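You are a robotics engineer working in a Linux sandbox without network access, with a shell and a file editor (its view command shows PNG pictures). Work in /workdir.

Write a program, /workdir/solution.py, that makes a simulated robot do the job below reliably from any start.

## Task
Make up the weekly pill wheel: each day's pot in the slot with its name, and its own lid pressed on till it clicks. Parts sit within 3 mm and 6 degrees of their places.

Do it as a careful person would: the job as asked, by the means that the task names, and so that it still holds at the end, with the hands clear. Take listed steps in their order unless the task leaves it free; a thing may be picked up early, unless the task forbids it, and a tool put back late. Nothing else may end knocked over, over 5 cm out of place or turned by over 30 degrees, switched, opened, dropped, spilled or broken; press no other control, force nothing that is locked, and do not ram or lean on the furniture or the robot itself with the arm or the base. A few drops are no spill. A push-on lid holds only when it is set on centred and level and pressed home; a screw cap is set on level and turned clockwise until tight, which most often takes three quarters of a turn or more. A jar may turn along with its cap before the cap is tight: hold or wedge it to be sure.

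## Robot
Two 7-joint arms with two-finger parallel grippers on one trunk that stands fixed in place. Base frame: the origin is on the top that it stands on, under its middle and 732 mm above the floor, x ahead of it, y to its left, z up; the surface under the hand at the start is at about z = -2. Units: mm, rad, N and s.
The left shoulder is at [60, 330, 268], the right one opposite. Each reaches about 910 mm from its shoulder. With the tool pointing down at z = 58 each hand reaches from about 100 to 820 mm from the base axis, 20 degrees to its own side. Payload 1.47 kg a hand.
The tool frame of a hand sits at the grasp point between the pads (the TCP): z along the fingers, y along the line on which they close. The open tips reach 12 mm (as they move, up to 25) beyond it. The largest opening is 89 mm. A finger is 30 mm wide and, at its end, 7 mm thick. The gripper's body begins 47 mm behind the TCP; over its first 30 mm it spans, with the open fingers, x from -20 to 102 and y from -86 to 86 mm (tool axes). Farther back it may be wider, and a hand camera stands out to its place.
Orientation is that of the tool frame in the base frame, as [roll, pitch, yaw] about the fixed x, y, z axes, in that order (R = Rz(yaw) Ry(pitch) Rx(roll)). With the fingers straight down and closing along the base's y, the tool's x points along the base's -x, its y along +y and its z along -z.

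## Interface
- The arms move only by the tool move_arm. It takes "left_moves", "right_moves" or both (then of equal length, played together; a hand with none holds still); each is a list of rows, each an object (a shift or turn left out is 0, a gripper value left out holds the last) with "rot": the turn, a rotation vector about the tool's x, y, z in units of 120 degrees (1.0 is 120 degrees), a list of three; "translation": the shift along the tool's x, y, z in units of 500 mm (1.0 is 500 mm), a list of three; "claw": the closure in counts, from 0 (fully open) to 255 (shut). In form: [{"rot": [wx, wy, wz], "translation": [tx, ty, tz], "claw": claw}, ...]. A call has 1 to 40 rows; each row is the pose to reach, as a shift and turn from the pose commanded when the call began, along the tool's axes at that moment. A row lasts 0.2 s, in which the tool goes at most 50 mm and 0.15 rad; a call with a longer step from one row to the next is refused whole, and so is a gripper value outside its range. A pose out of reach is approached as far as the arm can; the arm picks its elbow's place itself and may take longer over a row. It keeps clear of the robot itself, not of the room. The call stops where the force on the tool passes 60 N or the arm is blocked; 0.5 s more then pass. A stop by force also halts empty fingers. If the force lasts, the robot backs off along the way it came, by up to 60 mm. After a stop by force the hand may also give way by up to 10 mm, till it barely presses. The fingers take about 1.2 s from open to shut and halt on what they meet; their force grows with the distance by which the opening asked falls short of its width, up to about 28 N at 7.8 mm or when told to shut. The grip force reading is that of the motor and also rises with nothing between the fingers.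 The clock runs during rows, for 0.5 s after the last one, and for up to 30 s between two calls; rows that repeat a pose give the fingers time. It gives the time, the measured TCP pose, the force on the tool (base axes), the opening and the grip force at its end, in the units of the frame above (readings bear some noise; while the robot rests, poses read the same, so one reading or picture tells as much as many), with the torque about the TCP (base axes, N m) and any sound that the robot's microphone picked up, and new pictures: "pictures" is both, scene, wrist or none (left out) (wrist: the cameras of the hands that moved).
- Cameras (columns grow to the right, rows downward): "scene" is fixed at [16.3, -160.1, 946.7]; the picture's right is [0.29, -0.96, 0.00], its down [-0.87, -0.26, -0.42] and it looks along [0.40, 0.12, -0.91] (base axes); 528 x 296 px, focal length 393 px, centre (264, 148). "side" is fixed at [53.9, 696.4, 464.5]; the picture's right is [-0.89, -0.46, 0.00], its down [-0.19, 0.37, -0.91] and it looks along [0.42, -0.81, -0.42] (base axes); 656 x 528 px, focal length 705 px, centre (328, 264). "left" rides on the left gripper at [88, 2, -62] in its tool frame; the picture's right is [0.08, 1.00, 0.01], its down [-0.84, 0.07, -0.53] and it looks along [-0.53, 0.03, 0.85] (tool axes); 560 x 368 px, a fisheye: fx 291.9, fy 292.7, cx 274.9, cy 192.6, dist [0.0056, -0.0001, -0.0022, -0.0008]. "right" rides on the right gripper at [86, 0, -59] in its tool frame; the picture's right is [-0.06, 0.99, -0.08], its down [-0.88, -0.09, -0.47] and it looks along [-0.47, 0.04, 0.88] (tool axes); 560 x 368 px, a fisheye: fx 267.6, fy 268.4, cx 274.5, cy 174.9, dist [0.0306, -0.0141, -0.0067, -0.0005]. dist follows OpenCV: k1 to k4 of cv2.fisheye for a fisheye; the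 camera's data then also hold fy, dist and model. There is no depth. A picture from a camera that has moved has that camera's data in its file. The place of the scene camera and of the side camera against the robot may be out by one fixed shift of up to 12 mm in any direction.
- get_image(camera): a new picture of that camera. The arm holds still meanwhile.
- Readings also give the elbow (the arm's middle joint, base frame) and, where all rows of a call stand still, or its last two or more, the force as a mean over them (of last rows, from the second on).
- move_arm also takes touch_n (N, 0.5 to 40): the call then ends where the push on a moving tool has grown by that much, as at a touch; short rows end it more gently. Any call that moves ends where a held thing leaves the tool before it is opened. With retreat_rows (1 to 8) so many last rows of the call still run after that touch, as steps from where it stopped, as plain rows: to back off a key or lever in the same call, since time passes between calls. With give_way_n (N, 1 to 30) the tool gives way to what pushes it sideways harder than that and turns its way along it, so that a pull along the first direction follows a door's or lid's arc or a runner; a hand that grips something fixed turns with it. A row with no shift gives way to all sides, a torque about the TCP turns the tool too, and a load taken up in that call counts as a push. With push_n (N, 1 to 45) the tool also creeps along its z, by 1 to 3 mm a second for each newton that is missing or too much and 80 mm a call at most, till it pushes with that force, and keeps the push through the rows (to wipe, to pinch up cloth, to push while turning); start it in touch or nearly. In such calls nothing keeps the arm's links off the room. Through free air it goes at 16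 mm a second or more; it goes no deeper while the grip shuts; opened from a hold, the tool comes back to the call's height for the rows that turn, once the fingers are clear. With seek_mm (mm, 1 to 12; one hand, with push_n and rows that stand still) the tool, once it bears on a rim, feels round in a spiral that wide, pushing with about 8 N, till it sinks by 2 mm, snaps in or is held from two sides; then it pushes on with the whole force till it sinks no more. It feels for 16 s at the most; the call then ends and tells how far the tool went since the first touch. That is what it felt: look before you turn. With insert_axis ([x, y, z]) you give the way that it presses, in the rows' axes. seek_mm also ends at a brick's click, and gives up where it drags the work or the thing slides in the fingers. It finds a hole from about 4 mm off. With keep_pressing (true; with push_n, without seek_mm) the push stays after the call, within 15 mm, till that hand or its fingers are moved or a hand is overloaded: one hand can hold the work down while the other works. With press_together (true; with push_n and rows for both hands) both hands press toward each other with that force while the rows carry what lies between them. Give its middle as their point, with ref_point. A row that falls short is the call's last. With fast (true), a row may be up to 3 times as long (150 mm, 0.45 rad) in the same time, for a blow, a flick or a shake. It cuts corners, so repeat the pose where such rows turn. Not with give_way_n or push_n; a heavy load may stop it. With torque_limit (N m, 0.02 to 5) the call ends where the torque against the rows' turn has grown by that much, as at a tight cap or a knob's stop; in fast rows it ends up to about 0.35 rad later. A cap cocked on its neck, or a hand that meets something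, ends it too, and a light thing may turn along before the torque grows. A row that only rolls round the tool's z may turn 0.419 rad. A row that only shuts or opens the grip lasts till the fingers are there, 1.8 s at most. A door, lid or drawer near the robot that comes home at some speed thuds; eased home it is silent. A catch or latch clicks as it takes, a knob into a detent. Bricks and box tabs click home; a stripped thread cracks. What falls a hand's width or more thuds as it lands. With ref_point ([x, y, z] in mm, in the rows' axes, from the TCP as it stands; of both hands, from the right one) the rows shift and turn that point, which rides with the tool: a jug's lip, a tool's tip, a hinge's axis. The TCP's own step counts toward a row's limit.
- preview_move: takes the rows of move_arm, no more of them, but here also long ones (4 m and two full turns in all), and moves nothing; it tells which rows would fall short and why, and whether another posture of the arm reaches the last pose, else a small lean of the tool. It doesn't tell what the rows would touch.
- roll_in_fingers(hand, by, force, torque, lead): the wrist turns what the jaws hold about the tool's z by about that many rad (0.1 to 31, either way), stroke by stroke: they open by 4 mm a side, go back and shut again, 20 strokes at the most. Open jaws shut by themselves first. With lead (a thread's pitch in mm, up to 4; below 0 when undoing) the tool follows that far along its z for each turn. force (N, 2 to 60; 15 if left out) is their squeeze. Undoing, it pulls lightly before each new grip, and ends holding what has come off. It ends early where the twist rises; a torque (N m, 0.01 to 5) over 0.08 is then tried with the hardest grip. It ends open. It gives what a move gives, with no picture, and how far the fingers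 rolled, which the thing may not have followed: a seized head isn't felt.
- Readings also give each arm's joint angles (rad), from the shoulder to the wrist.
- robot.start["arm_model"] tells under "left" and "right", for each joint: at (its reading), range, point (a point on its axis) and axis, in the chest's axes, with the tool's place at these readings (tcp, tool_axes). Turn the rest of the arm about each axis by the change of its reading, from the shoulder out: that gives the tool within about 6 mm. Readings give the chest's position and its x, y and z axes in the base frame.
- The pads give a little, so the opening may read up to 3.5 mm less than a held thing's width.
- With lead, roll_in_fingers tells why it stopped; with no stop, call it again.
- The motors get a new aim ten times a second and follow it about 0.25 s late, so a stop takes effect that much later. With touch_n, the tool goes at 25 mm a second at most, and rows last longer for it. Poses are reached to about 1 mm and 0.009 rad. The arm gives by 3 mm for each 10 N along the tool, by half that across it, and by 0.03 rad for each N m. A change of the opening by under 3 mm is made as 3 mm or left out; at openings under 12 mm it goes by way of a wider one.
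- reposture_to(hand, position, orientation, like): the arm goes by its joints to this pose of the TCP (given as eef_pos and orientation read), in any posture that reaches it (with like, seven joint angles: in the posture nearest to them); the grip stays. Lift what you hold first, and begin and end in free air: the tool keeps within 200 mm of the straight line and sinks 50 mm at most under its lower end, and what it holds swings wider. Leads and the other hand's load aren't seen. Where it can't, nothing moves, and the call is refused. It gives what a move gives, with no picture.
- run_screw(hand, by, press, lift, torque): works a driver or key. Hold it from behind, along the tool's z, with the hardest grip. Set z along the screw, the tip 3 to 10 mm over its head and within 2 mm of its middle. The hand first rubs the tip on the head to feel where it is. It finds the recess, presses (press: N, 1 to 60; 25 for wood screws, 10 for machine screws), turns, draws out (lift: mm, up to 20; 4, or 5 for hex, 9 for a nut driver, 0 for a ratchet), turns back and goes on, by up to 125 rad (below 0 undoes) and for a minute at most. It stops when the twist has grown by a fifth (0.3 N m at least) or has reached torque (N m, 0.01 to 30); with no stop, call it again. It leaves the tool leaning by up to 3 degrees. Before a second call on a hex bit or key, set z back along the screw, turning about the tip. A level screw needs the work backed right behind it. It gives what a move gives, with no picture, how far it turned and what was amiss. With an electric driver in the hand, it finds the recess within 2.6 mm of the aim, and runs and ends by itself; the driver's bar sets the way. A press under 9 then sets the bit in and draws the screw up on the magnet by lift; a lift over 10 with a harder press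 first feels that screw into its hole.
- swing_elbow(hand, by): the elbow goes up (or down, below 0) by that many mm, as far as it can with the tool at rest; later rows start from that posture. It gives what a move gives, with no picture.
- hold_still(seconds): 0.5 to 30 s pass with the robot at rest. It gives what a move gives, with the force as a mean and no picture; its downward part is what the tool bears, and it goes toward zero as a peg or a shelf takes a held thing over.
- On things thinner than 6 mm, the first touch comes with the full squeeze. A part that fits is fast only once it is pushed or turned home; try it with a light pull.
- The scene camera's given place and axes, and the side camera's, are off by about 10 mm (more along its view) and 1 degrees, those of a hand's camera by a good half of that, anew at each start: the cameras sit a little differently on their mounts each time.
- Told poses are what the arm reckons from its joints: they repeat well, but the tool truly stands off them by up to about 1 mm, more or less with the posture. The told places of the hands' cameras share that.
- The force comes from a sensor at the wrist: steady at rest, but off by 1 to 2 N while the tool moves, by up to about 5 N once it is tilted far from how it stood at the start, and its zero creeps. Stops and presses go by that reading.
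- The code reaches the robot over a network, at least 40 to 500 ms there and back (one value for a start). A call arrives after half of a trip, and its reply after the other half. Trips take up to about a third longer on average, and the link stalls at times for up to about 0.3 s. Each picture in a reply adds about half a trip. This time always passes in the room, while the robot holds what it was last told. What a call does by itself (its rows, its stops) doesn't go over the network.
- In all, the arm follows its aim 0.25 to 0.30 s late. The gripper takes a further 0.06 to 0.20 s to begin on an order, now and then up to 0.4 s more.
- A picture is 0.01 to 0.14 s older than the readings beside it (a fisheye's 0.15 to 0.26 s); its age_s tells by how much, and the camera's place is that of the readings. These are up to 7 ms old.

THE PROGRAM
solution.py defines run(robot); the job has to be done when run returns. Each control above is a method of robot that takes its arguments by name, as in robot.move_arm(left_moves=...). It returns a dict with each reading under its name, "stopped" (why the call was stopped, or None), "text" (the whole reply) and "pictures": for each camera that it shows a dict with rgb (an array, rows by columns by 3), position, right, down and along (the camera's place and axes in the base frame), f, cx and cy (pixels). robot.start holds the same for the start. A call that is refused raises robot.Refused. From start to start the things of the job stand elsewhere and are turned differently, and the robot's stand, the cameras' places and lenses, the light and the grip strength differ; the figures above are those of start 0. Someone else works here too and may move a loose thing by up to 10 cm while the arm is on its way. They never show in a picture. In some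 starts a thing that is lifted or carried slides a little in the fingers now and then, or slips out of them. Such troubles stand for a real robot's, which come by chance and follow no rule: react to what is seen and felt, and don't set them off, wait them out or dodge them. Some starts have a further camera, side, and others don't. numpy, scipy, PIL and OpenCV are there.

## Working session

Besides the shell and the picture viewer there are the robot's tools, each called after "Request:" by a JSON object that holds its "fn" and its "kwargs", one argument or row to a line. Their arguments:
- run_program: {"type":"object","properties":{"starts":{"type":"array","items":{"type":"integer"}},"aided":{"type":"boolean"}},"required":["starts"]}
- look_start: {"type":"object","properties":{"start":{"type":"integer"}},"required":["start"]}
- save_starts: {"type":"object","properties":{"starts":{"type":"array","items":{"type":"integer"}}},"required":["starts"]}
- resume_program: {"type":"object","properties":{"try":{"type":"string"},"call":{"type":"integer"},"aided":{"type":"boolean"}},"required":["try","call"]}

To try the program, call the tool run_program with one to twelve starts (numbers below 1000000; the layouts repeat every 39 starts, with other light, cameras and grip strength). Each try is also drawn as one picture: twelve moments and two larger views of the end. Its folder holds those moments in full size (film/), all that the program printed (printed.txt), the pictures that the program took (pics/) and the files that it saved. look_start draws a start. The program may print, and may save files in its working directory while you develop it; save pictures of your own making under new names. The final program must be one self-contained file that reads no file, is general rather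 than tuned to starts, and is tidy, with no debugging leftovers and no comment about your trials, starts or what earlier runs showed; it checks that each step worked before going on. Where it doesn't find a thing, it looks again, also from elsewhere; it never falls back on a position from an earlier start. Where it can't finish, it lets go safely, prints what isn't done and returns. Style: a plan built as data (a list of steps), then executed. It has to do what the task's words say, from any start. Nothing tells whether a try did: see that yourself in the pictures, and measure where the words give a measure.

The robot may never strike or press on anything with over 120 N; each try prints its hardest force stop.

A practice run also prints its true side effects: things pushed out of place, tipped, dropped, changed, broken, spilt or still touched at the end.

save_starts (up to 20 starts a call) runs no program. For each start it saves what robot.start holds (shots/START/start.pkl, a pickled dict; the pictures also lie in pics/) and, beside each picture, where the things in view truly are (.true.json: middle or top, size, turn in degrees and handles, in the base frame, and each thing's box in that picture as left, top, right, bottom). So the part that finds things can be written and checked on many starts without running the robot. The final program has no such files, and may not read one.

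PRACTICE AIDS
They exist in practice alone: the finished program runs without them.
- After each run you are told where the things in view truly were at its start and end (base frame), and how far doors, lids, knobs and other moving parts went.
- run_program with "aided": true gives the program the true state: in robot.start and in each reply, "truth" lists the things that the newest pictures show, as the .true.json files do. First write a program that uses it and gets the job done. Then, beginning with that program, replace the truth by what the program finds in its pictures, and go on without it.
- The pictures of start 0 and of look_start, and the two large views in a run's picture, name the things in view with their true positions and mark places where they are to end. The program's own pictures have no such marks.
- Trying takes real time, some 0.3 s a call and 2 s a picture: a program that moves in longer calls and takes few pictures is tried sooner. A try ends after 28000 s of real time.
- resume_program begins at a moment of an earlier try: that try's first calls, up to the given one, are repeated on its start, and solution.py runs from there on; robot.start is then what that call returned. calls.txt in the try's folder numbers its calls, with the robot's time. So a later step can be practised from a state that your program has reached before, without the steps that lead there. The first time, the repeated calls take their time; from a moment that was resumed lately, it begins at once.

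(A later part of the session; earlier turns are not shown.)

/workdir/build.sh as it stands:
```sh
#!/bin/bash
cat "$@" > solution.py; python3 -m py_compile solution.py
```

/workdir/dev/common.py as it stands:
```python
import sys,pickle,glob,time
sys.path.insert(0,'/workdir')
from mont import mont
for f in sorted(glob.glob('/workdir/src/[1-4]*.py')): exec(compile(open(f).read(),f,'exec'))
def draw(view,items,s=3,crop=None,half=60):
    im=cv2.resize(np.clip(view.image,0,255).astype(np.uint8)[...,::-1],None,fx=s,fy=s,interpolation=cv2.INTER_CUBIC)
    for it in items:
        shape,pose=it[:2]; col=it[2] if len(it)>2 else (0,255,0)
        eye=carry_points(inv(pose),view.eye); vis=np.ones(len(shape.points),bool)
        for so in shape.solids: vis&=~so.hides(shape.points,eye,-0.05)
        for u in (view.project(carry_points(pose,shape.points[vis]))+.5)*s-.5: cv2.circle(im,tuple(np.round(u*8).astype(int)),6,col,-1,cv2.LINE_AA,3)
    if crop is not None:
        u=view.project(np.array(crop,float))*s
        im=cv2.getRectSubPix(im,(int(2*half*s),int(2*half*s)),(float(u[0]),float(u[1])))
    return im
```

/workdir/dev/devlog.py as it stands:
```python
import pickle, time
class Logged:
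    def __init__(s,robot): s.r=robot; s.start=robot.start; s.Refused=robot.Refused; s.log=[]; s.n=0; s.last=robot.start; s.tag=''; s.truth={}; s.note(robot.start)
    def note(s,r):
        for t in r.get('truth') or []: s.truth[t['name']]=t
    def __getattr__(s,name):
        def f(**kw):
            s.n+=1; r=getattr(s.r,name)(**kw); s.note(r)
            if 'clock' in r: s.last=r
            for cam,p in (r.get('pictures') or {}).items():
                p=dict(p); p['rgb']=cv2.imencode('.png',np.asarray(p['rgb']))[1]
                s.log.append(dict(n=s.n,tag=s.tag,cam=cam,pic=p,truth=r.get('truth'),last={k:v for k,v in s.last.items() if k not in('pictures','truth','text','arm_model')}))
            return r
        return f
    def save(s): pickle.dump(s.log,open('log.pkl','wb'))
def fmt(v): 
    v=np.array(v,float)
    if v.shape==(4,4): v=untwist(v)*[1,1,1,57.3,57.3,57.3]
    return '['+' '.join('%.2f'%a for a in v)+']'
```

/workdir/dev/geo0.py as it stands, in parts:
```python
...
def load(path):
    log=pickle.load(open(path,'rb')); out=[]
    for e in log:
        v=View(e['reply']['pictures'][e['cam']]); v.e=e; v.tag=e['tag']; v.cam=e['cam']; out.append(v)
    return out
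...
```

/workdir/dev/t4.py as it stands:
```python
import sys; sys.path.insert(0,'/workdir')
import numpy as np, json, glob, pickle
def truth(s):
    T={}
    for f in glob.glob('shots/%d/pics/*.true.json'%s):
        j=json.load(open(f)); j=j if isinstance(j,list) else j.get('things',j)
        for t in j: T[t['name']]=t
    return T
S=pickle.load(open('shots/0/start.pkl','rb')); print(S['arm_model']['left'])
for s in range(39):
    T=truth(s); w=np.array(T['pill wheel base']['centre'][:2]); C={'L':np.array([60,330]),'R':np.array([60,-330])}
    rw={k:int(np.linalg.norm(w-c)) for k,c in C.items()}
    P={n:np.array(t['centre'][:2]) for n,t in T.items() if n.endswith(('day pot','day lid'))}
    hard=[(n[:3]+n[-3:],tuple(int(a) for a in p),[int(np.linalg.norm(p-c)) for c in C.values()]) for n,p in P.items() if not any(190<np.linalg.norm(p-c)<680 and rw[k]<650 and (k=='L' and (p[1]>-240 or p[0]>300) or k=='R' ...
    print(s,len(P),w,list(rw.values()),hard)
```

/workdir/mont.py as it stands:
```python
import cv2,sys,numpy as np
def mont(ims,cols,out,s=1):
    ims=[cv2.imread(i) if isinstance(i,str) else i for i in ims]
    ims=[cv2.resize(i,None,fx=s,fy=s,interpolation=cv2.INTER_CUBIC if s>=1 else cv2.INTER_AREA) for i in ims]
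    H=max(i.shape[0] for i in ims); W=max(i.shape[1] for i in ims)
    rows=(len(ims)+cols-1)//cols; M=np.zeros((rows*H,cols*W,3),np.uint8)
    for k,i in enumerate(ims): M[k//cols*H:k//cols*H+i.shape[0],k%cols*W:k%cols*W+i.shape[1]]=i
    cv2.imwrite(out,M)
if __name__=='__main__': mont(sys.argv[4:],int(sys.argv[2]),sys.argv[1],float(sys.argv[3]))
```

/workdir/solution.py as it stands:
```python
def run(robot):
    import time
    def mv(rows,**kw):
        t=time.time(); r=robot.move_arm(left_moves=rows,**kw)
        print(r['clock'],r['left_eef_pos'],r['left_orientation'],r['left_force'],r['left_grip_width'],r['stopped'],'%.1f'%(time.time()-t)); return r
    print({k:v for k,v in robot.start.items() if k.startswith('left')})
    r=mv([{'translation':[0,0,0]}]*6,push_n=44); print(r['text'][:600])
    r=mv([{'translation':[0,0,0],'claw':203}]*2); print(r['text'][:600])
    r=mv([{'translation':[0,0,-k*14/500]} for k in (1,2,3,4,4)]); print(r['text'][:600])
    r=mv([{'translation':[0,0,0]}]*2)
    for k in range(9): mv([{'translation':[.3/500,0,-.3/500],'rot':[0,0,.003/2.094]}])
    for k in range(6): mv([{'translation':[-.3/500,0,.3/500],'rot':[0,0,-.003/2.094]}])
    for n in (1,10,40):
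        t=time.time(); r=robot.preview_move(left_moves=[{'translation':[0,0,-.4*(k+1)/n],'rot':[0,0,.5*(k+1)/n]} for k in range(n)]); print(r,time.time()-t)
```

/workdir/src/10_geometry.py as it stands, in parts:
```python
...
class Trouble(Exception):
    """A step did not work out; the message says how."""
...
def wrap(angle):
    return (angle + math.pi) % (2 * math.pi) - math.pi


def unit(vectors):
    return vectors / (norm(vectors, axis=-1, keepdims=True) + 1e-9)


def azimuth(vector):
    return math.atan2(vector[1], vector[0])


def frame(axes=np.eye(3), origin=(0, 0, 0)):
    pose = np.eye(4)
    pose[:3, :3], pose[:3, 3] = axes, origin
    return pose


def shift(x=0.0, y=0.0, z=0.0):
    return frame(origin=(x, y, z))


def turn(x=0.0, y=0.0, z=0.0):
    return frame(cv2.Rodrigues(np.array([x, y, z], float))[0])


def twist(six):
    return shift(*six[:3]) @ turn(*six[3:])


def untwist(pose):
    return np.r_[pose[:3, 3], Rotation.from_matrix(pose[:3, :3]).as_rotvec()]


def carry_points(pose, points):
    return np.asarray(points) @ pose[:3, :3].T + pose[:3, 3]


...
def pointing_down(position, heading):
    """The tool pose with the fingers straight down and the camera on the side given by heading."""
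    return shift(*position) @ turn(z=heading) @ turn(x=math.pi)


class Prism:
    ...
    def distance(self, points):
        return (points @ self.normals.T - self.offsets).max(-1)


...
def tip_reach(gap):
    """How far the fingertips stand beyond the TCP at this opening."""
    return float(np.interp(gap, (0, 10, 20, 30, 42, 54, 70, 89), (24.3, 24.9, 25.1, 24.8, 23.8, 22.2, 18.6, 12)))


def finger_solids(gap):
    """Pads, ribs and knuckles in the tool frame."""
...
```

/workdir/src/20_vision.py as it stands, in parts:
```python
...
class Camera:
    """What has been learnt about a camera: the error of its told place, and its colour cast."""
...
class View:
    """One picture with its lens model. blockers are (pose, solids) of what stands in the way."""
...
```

```bash
cd /workdir && grep -v '^right\|^left_[jew]' runs/006_start17/printed.txt | head -24 | cut -c1-700
```

```text
{'left_eef_pos': [375.3, 22.7, 74.0], 'left_orientation': [3.137, -0.002, 0.232], 'left_force': [-3.2, 6.8, 29.6], 'left_mean force': [-3.14, 6.87, 28.41], 'left_wrist_torque': [0.18, 0.02, -0.05], 'left_grip_width': 11.2, 'left_grip_force': 28.2, 'left_joint angles': [2.55, -1.367, -1.508, 2.231, -1.374, 1.492, 1.869], 'left_elbow': [327.1, 445.9, 331.1], "left joints allow a turn about the tool's z of": [4.887, -1.222]}
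219.1 [375.4, 22.3, 71.9] [3.138, -0.005, 0.232] [-6.1, 12.6, 44.3] 11.2 None 5.4
clock: 219.1
left_orientation: [3.138, -0.005, 0.232]
left_force: [-6.1, 12.6, 44.3]
left_mean force: [-5.68, 11.54, 41.49]
left_grip_width: 11.2
left_grip_force: 27.9
221.9 [375.5, 22.4, 73.0] [3.138, -0.003, 0.23] [-0.5, -0.4, 1.5] 18.0 None 7.0
clock: 221.9
left_orientation: [3.138, -0.003, 0.23]
left_force: [-0.5, -0.4, 1.5]
left_mean force: [-0.71, 0.03, 1.24]
left_grip_width: 18.0
left_grip_force: 0.0
223.8 [374.0, 23.8, 105.3] [-3.138, 0.005, 0.23] [-0.2, 0.4, 0.3] 18.0 None 3.3
clock: 223.8
left_orientation: [-3.138, 0.005, 0.23]
left_force: [-0.2, 0.4, 0.3]
left_grip_width: 18.0
left_grip_force: 0.0
225.1 [374.1, 23.9, 105.2] [-3.138, 0.005, 0.23] [-0.2, 0.3, 0.2] 18.0 None 1.2
226.2 [374.1, 24.0, 106.1] [-3.136, 0.005, 0.23] [-0.1, 0.2, 0.5] 18.0 None 1.3
227.3 [375.4, 24.4, 106.2] [-3.136, 0.005, 0.23] [-0.3, 0.2, 0.2] 18.0 None 1.0
```

```bash
cd /workdir && cat > dev/t5.py <<'E'
exec(open('dev/t4.py').read().split("S=pickle")[0])
for s in range(39):
    T=truth(s); S=pickle.load(open('shots/%d/start.pkl'%s,'rb'))
    if s==0: print([n for n in T if 'day' not in n])
    L=[t for n,t in T.items() if 'leaflet' in n and 'pill' in n]
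    P=np.array([t['centre'][:2] for n,t in T.items() if n.endswith(('day pot','day lid'))]).astype(int)
    f=lambda v:[int(a) for a in v]
    print(s,f(T['pill wheel base']['centre'][:2]),[(f(t['centre']),f(t['size']),t['yaw'],t['foot_top_z'][1]) for t in L],P.min(0),P.max(0),f(S['left_eef_pos']),f(S['right_eef_pos']))
E
python3 dev/t5.py
```

```text
['pill wheel base', 'grey lid board']
0 [364, -32] [] [ 150 -367] [503 291] [444, 127, 291] [385, -256, 295]
1 [310, 55] [([553, 5, 120], [412, 189, 260], -98.0, 250.0)] [ 153 -281] [478 352] [359, 154, 334] [436, -153, 265]
2 [367, -89] [([619, -138, 121], [392, 180, 248], -102.0, 245.0)] [ 155 -420] [530 240] [384, 78, 349] [409, -215, 269]
3 [348, 48] [([622, 114, 124], [402, 184, 254], -89.0, 251.0)] [ 183 -301] [464 380] [419, 196, 299] [360, -154, 348]
4 [357, 63] [] [ 165 -265] [551 381] [383, 259, 321] [371, -124, 301]
5 [396, 39] [] [ 154 -306] [520 370] [497, 316, 253] [549, -330, 253]
6 [209, 86] [([574, 87, 138], [439, 201, 277], -90.0, 277.0)] [ 178 -268] [451 397] [468, 421, 312] [389, -34, 315]
7 [376, 83] [] [ 206 -214] [532 428] [387, 253, 291] [377, -102, 349]
8 [382, 112] [([651, 32, 116], [391, 179, 247], -98.0, 240.0)] [ 187 -217] [520 439] [450, 107, 238] [412, -211, 281]
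9 [328, -150] [] [ 101 -457] [519 166] [390, -29, 292] [208, -701, 277]
10 [359, 82] [] [ 144 -248] [574 405] [461, 268, 254] [453, -195, 267]
11 [382, 79] [] [ 162 -223] [540 389] [360, 374, 344] [387, 60, 350]
12 [433, 259] [] [208 -90] [579 600] [396, 502, 270] [462, 18, 295]
13 [327, 47] [] [ 169 -292] [487 375] [366, 137, 304] [422, -189, 309]
14 [373, -109] [([608, -120, 131], [437, 200, 276], -95.0, 269.0)] [ 163 -431] [524 210] [415, 204, 321] [461, -242, 271]
15 [362, 46] [([632, -1, 118], [389, 179, 246], -88.0, 240.0)] [ 200 -263] [475 407] [441, 136, 255] [424, -290, 298]
16 [343, -3] [([567, -24, 123], [391, 179, 247], -90.0, 247.0)] [ 150 -336] [410 345] [458, 65, 269] [510, -371, 276]
17 [339, 16] [] [ 185 -322] [495 348] [428, 174, 257] [417, -199, 267]
18 [320, 159] [] [ 172 -184] [530 441] [244, 685, 300] [389, -37, 317]
19 [385, -36] [([628, 9, 128], [427, 196, 270], -94.0, 263.0)] [ 237 -359] [506 289] [445, 125, 273] [381, -262, 348]
20 [352, 11] [] [ 114 -348] [495 339] [430, 169, 257] [432, -166, 247]
21 [346, -80] [([610, -38, 135], [439, 201, 277], -88.0, 274.0)] [ 197 -429] [470 231] [452, 99, 258] [495, -336, 270]
22 [338, 8] [([607, 28, 130], [432, 198, 273], -80.0, 266.0)] [ 104 -323] [488 356] [442, 131, 245] [435, -156, 269]
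23 [371, 62] [] [ 201 -283] [509 384] [401, 231, 261] [436, -153, 281]
24 [359, -15] [([619, -94, 131], [421, 193, 266], -102.0, 264.0)] [ 168 -341] [619 291] [363, 146, 331] [378, -101, 294]
25 [278, 292] [] [-25 -50] [409 651] [67, 730, 346] [390, 37, 318]
26 [382, -82] [] [ 263 -392] [562 257] [437, 150, 262] [371, -123, 322]
27 [336, 4] [([610, -13, 137], [439, 201, 277], -98.0, 276.0)] [ 150 -336] [487 294] [414, 207, 317] [431, -166, 253]
28 [256, 51] [] [ 200 -296] [466 354] [356, 162, 344] [431, -166, 279]
29 [326, 5] [([597, -48, 122], [390, 179, 247], -84.0, 245.0)] [ 158 -347] [471 345] [418, 198, 286] [426, -179, 283]
30 [367, 45] [] [ 212 -278] [487 382] [376, 105, 303] [367, -282, 330]
31 [390, -39] [] [ 190 -393] [504 259] [386, 63, 326] [466, -300, 246]
32 [213, 108] [([591, 108, 121], [403, 185, 255], -92.0, 248.0)] [ 121 -229] [446 445] [371, 275, 319] [494, -53, 272]
33 [340, 52] [] [ 190 -310] [484 374] [356, 161, 319] [428, -175, 309]
34 [385, 58] [] [ 172 -251] [620 413] [429, 171, 263] [357, -161, 341]
35 [311, -8] [([629, -18, 127], [410, 188, 259], -102.0, 257.0)] [ 160 -328] [552 306] [459, 56, 223] [392, -247, 323]
36 [305, -170] [([645, -98, 121], [390, 179, 246], -72.0, 244.0)] [ 126 -449] [522 193] [462, 4, 277] [390, -508, 319]
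37 [405, -67] [([619, -34, 125], [423, 194, 267], -93.0, 259.0)] [ 107 -395] [503 286] [460, 44, 217] [441, -366, 263]
38 [358, -52] [] [ 177 -393] [509 278] [446, 121, 240] [414, -205, 257]
```

```bash
cd /workdir && cat > src/40_motion.py <<'E'
# ------------------------------------------------------------------------------------------ motion

def heading_of(tool):
    """The tool's turn about the vertical, whatever its lean."""
    return math.atan2(tool[1, 0] + tool[0, 1], tool[0, 0] - tool[1, 1])


def lean_of(tool):
    """The rotation vector (base axes) that takes the tool from straight down to where it points."""
    return untwist(tool @ inv(pointing_down((0, 0, 0), heading_of(tool))))[3:]


def straight(start, goal, step):
    """Poses along the straight line, at most step mm and a row's turn apart."""
    way = untwist(inv(start) @ goal)
    count = max(1, math.ceil(norm(way[:3]) / step), math.ceil(norm(way[3:]) / 0.12))
    return [start @ twist(way * k / count) for k in range(1, count + 1)]


def hand_balls(gap):
    """The hand as rows of (x, y, z, radius) in the tool frame: camera, body, knuckles and fingers."""
    tip = tip_reach(gap)
    balls = [(95, 0, -76, 28), (55, 0, -105, 20), (0, 0, -100, 48), (0, 0, -150, 50), (0, 0, -215, 60)]
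    for side in (-1, 1):
        balls.append((0, side * (gap / 2 + 23), tip - 62, 20))
        outline = [*itertools.product((-15, -5, 5, 15), (0, 6.5)), (-8, 12), (0, 12), (8, 12)]
        balls += [(x, side * (gap / 2 + y), tip - back, 0) for x, y in outline for back in (0, 12, 26, 40)]
    return np.array(balls, float)


def clearance(tools, balls, obstacles):
    """For each tool pose, the least room between the balls and the obstacles, given as (pose, solids)."""
    centres = np.array([carry_points(tool, balls[:, :3]) for tool in tools])
    room = np.full(len(centres), 100.0)
    for pose, solids in obstacles:
        local = carry_points(inv(pose), centres)
        for solid in solids:
            room = np.minimum(room, (solid.distance(local) - balls[:, 3]).min(1))
    return room


class Arm:
    """One arm with its gripper and camera. aim is the pose last commanded, from which rows count."""

    GIVE = 0.5  # mm by which the aim lies beyond the tool for each newton of push

    def __init__(self, robot, name):
        self.robot, self.name, self.reply, self.camera = robot, name, robot.start, Camera()
        model = robot.start["arm_model"][name]
        self.column = np.add(model["point"][0], robot.start["chest position"])[:2]
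        self.roll_sense = -np.sign(np.dot(model["axis"][6], model["tool_axes"][2]))
        self.side = np.sign(self.column[1])
        self.aim, self.sounds = self.pose, []
        self.lens = inv(self.pose) @ self.look().told

    def reading(self, name):
        return np.array(self.reply[f"{self.name}_{name}"], float)

    @property
    def pose(self):
        return frame(Rotation.from_euler("xyz", self.reading("orientation")).as_matrix(), self.reading("eef_pos"))

    @property
    def gap(self):
        return float(self.reading("grip_width"))

    @property
    def push(self):
        return float(-self.reading("force") @ self.pose[:3, 2])

    def bearing(self, position):
        return azimuth(position[:2] - self.column)

    def roll_for(self, tool):
        """How far the camera is turned from pointing away from the column; the wrist ends near +-pi."""
        return wrap(heading_of(tool) - self.bearing(tool[:3, 3]))

    def wrist_radius(self, tool):
        return norm(carry_points(tool, (0, 0, -250))[:2] - self.column)

    def sweep(self, waypoints, step):
        """Rows through the waypoints that pass round the column and never turn the wrist past its end."""
        rolls = [self.roll_for(tool) for tool in waypoints]
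        if waypoints[0] is self.aim:
            joint = self.roll_sense * self.reading("joint angles")[6]
            rolls[0] = joint + wrap(rolls[0] - joint)
        knots = np.array([np.r_[tool[:3, 3], lean_of(tool), roll, min(norm(tool[:2, 3] - self.column), 240)]
                          for tool, roll in zip(waypoints, rolls)])

        def pose_at(t):
            state = np.array([np.interp(t, range(len(knots)), values) for values in knots.T])
            out = state[:2] - self.column
            position = np.r_[self.column + unit(out) * max(norm(out), state[7]), state[2]]
            return shift(*position) @ turn(*state[3:6]) @ pointing_down((0, 0, 0), azimuth(out) + state[6])

        times = np.linspace(0, len(knots) - 1, 24 * len(knots) - 23)
        probes = [pose_at(t) for t in times]
        ways = np.array([untwist(inv(a) @ b) for a, b in zip(probes, probes[1:])])
        needed = np.r_[0, np.cumsum(np.maximum(norm(ways[:, :3], axis=1) / step, norm(ways[:, 3:], axis=1) / 0.135))]
        marks = np.linspace(0, needed[-1], math.ceil(needed[-1] + 1e-6) + 1)[1:]
        return [pose_at(t) for t in np.interp(marks, needed, times)]

    def rows(self, poses, gap=None):
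        back, rows = inv(self.aim), []
        for pose in poses:
            way = untwist(back @ pose)
            rows.append({"translation": (way[:3] / 500).tolist(), "rot": (way[3:] / math.radians(120)).tolist()})
            if gap is not None:
                rows[-1]["claw"] = int(np.clip(round(255 * (1 - gap / 89)), 0, 255))
        return {f"{self.name}_moves": rows}

    def reaches(self, *legs):
        """Whether the arm can follow these lists of poses, one after the other."""
        stride = math.ceil(sum(map(len, legs)) / (40 - len(legs)))
        poses = [pose for leg in legs for pose in leg[::-stride][::-1]]
        try:
            return "every row is in reach" in self.robot.preview_move(**self.rows(poses))["text"]
        except self.robot.Refused:
            return False

    def move(self, poses, gap=None, **options):
        """Plays the poses; tells whether the arm was stopped on the way."""
        for first in range(0, len(poses), 39):
            batch = poses[first:first + 39]
            try:
                self.reply = self.robot.move_arm(**self.rows([*batch, batch[-1]], gap), **options)
            except self.robot.Refused as refusal:
                raise Trouble(f"a move was refused: {refusal}") from refusal
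            self.sounds.append(str(self.reply.get("heard", "")))
            felt = self.pose @ shift(z=self.GIVE * self.push if self.push > 3 else 0)
            spare = np.clip(untwist(inv(felt) @ batch[-1])[3:], -0.005, 0.005)
            self.aim = shift(*np.clip((batch[-1] - felt)[:3, 3], -0.7, 0.7)) @ felt @ turn(*spare)
            if self.reply["stopped"]:
                return True
        return False

    def go(self, poses, gap=None):
        """Plays the poses through free air, and makes sure of having arrived."""
        for _ in range(2):
            if self.move(poses, gap):
                raise Trouble(f"the {self.name} arm was stopped on its way")
            miss = untwist(inv(poses[-1]) @ self.pose)
            if norm(miss[:3]) < 2.5 and norm(miss[3:]) < 0.025:
                return
            if norm(miss[:3]) > 30 or norm(miss[3:]) > 0.2:
                break
            poses = straight(self.aim, poses[-1], 15)
        raise Trouble(f"the {self.name} arm fell short of its goal")

    def line(self, goal, step=20.0, gap=None):
        self.go(straight(self.aim, goal, step), gap)

    def feel(self, goal, step, force, **options):
        """Goes toward goal until the push grows by force; tells whether it touched."""
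        return self.move(straight(self.aim, goal, step), touch_n=force, **options)

    def grip(self, gap):
        self.move([self.aim], gap)

    def look(self):
        picture = self.robot.get_image(camera=self.name)["pictures"][self.name]
        return View(picture, self.camera, [(self.pose, finger_solids(self.gap))])

    def aiming(self, point, heading, pitch, distance, bearing=(0.0, 0.0)):
        """The tool pose from which the camera sees point at this distance and bearing off its axis."""
        axes = pointing_down((0, 0, 0), heading) @ turn(y=pitch)
        return shift(*(point - carry_points(axes @ self.lens, distance * unit(np.r_[bearing, 1])))) @ axes


E
cat > dev/exp3.py <<'E'
def run(robot):
    robot=Logged(robot)
    try:
        T=robot.truth; arms=[Arm(robot,'right'),Arm(robot,'left')]
        def tr(A,goal,gap=None,via=()):
            p=A.sweep([A.aim,*via,goal],45)
            try: A.go(p,gap); return True
            except Trouble as e: print(e,fmt(goal[:3,3]),fmt(inv(goal)@A.pose))
        def park(A):
            up=A.aim.copy(); up[2,3]=max(up[2,3],320)
            tr(A,pointing_down((260,A.side*500,320),0),0,[up])
        for A in arms: park(A)
        c=np.array(T['pill wheel base']['centre'])+[0,0,7]
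        for A in arms:
            robot.tag='survey'
            for x,y,pitch,dist in ((170,480,.1,330),(400,480,.5,300),(420,280,.5,300),(420,80,.5,300),(190,130,.1,330)):
                if tr(A,A.aiming(np.array([x,y*A.side,0.]),0,pitch,dist)): A.look()
            robot.tag='calib'; az=A.bearing(c)
            for side,pitch,dist,b in ((-1,0,300,(.3,-.3)),(-1,.55,170,(0,0)),(-1,0,165,(0,0)),(1,0,165,(0,0)),(1,.55,170,(0,0)),(1,0,300,(.3,-.3))):
                g=A.aiming(c,az+side*A.side*math.pi/2,pitch,dist,b)
                if tr(A,g,30): A.look()
            print(A.name,A.reply['clock'],A.reading('elbow'))
            if A is arms[0]: park(A)
    finally: robot.save()
E
./build.sh src/10*.py src/20*.py src/40*.py dev/devlog.py dev/exp3.py
```

```text
(no output)
```

Request:
{"fn": "run_program", "kwargs": {
  "starts": [40,55],
  "aided": true
}}

```text
start 40: the program ran to its end; ended at 70 s after 49 calls; force stops 0; side effects: none; picture: runs/007_start40/film.png
truly, at the start (base frame, mm): pill wheel base middle [310.0, 55.0, 7.0], turned -109.0 degrees; monday pot middle [368.0, 304.0, 11.0], turned -86.0 degrees; tuesday pot middle [236.0, 224.0, 11.0], turned -85.0 degrees; wednesday pot middle [478.0, 352.0, 9.0], turned 29.0 degrees; thursday pot middle [416.0, 184.0, 11.0], turned -42.0 degrees; friday pot middle [217.0, 347.0, 11.0], turned -175.0 degrees; saturday pot middle [396.0, -119.0, 11.0], turned -129.0 degrees; sunday pot middle [300.0, 310.0, 11.0], turned -90.0 degrees; monday lid middle [249.0, -124.0, 7.0], turned -97.0 degrees; tuesday lid middle [333.0, -99.0, 7.0], turned -120.0 degrees; wednesday lid middle [153.0, -88.0, 5.0], turned 23.0 degrees; thursday lid middle [343.0, -281.0, 7.0], turned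 -27.0 degrees; friday lid middle [264.0, -253.0, 7.0], turned -79.0 degrees; saturday lid middle [350.0, 183.0, 7.0], turned 17.0 degrees; sunday lid middle [156.0, -250.0, 7.0], turned -42.0 degrees; pill wheel leaflet middle [553.0, 5.0, 120.0], turned -98.0 degrees
truly, at the end (base frame, mm): pill wheel base middle [310.0, 55.0, 7.0], turned -109.0 degrees; monday pot middle [368.0, 304.0, 11.0], turned -86.0 degrees; tuesday pot middle [236.0, 224.0, 11.0], turned -85.0 degrees; wednesday pot middle [478.0, 352.0, 9.0], turned 29.0 degrees; thursday pot middle [416.0, 184.0, 11.0], turned -42.0 degrees; friday pot middle [217.0, 347.0, 11.0], turned -175.0 degrees; saturday pot middle [396.0, -119.0, 11.0], turned -129.0 degrees; sunday pot middle [300.0, 310.0, 11.0], turned -90.0 degrees; monday lid middle [249.0, -124.0, 7.0], turned -97.0 degrees; tuesday lid middle [333.0, -99.0, 7.0], turned -120.0 degrees; wednesday lid middle [153.0, -88.0, 5.0], turned 23.0 degrees; thursday lid middle [343.0, -281.0, 7.0], turned -27.0 degrees; friday lid middle [264.0, -253.0, 7.0], turned -79.0 degrees; saturday lid middle [350.0, 183.0, 7.0], turned 17.0 degrees; sunday lid middle [156.0, -250.0, 7.0], turned -42.0 degrees; carrying handle middle [323.0, -479.0, 18.0], turned -96.0 degrees
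right 39.0 [  92.1 -198.1  533. ]
left 70.2 [-18.1 452.9 528.1]

start 55: the program ran to its end; ended at 81 s after 49 calls; force stops 0; side effects: none; picture: runs/007_start55/film.png
truly, at the start (base frame, mm): pill wheel base middle [343.0, -3.0, 18.0], turned 90.0 degrees; monday pot middle [222.0, -333.0, 22.0], turned -28.0 degrees; tuesday pot middle [167.0, 205.0, 21.0], turned 110.0 degrees; wednesday pot middle [404.0, 276.0, 22.0], turned -89.0 degrees; thursday pot middle [376.0, 345.0, 19.0], turned 0.0 degrees; friday pot middle [393.0, -152.0, 22.0], turned 131.0 degrees; saturday pot middle [281.0, -189.0, 22.0], turned -89.0 degrees; sunday pot middle [269.0, 293.0, 22.0], turned -151.0 degrees; monday lid middle [319.0, 145.0, 17.0], turned 16.0 degrees; tuesday lid middle [394.0, -336.0, 17.0], turned 50.0 degrees; wednesday lid middle [183.0, -153.0, 17.0], turned -131.0 degrees; thursday lid middle [410.0, 143.0, 17.0], turned -5.0 degrees; friday lid middle [274.0, -301.0, 17.0], turned -74.0 degrees; saturday lid middle [150.0, -290.0, 11.0], turned -88.0 degrees; sunday lid middle [193.0, 315.0, 17.0], turned 136.0 degrees; pill wheel leaflet middle [567.0, -24.0, 123.0], turned -90.0 degrees
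truly, at the end (base frame, mm): pill wheel base middle [343.0, -3.0, 18.0], turned 90.0 degrees; monday pot middle [222.0, -333.0, 22.0], turned -28.0 degrees; tuesday pot middle [167.0, 205.0, 21.0], turned 110.0 degrees; wednesday pot middle [404.0, 276.0, 22.0], turned -89.0 degrees; thursday pot middle [376.0, 345.0, 19.0], turned 0.0 degrees; friday pot middle [393.0, -152.0, 22.0], turned 131.0 degrees; saturday pot middle [281.0, -189.0, 22.0], turned -89.0 degrees; sunday pot middle [269.0, 293.0, 22.0], turned -151.0 degrees; monday lid middle [319.0, 145.0, 17.0], turned 16.0 degrees; tuesday lid middle [394.0, -336.0, 17.0], turned 50.0 degrees; wednesday lid middle [183.0, -153.0, 17.0], turned -131.0 degrees; thursday lid middle [410.0, 143.0, 17.0], turned -5.0 degrees; friday lid middle [274.0, -301.0, 17.0], turned -74.0 degrees; saturday lid middle [150.0, -290.0, 11.0], turned -88.0 degrees; sunday lid middle [193.0, 315.0, 17.0], turned 136.0 degrees; jet cone middle [265.0, -486.0, 25.0], turned -76.0 degrees
right 44.9 [  46.  -193.   531.9]
left 80.5 [-11.1 362.1 555. ]
```

```bash
cd /workdir && cat >> dev/common.py <<'E'
def load(run):
    log=pickle.load(open(glob.glob('/workdir/runs/*'+run)[-1]+'/log.pkl','rb')); cams={'left':Camera(),'right':Camera()}; T={}
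    for e in log:
        e['pic']['rgb']=cv2.imdecode(e['pic']['rgb'],1); c=e['cam']
        if c in cams:
            l=e['last']; e['tool']=frame(Rotation.from_euler('xyz',l[c+'_orientation']).as_matrix(),l[c+'_eef_pos'])
            e['view']=View(e['pic'],cams[c],[(e['tool'],finger_solids(l[c+'_grip_width']))])
        for t in e['truth'] or []: T.setdefault(t['name'],t)
    return log,cams,T
def fmt(v):
    v=np.array(v,float)
    if v.shape==(4,4): v=untwist(v)*[1,1,1,57.3,57.3,57.3]
    return '['+' '.join('%.2f'%a for a in v)+']'
E
cat > dev/t3.py <<'E'
exec(open('/workdir/dev/common.py').read())
log,cams,T=load(sys.argv[1])
mont([e['pic']['rgb'][...,::-1].copy() for e in log if e['tag']=='survey'],3,'v/m.png',1)
E
python3 dev/t3.py start55
```

```text
(no output)
```

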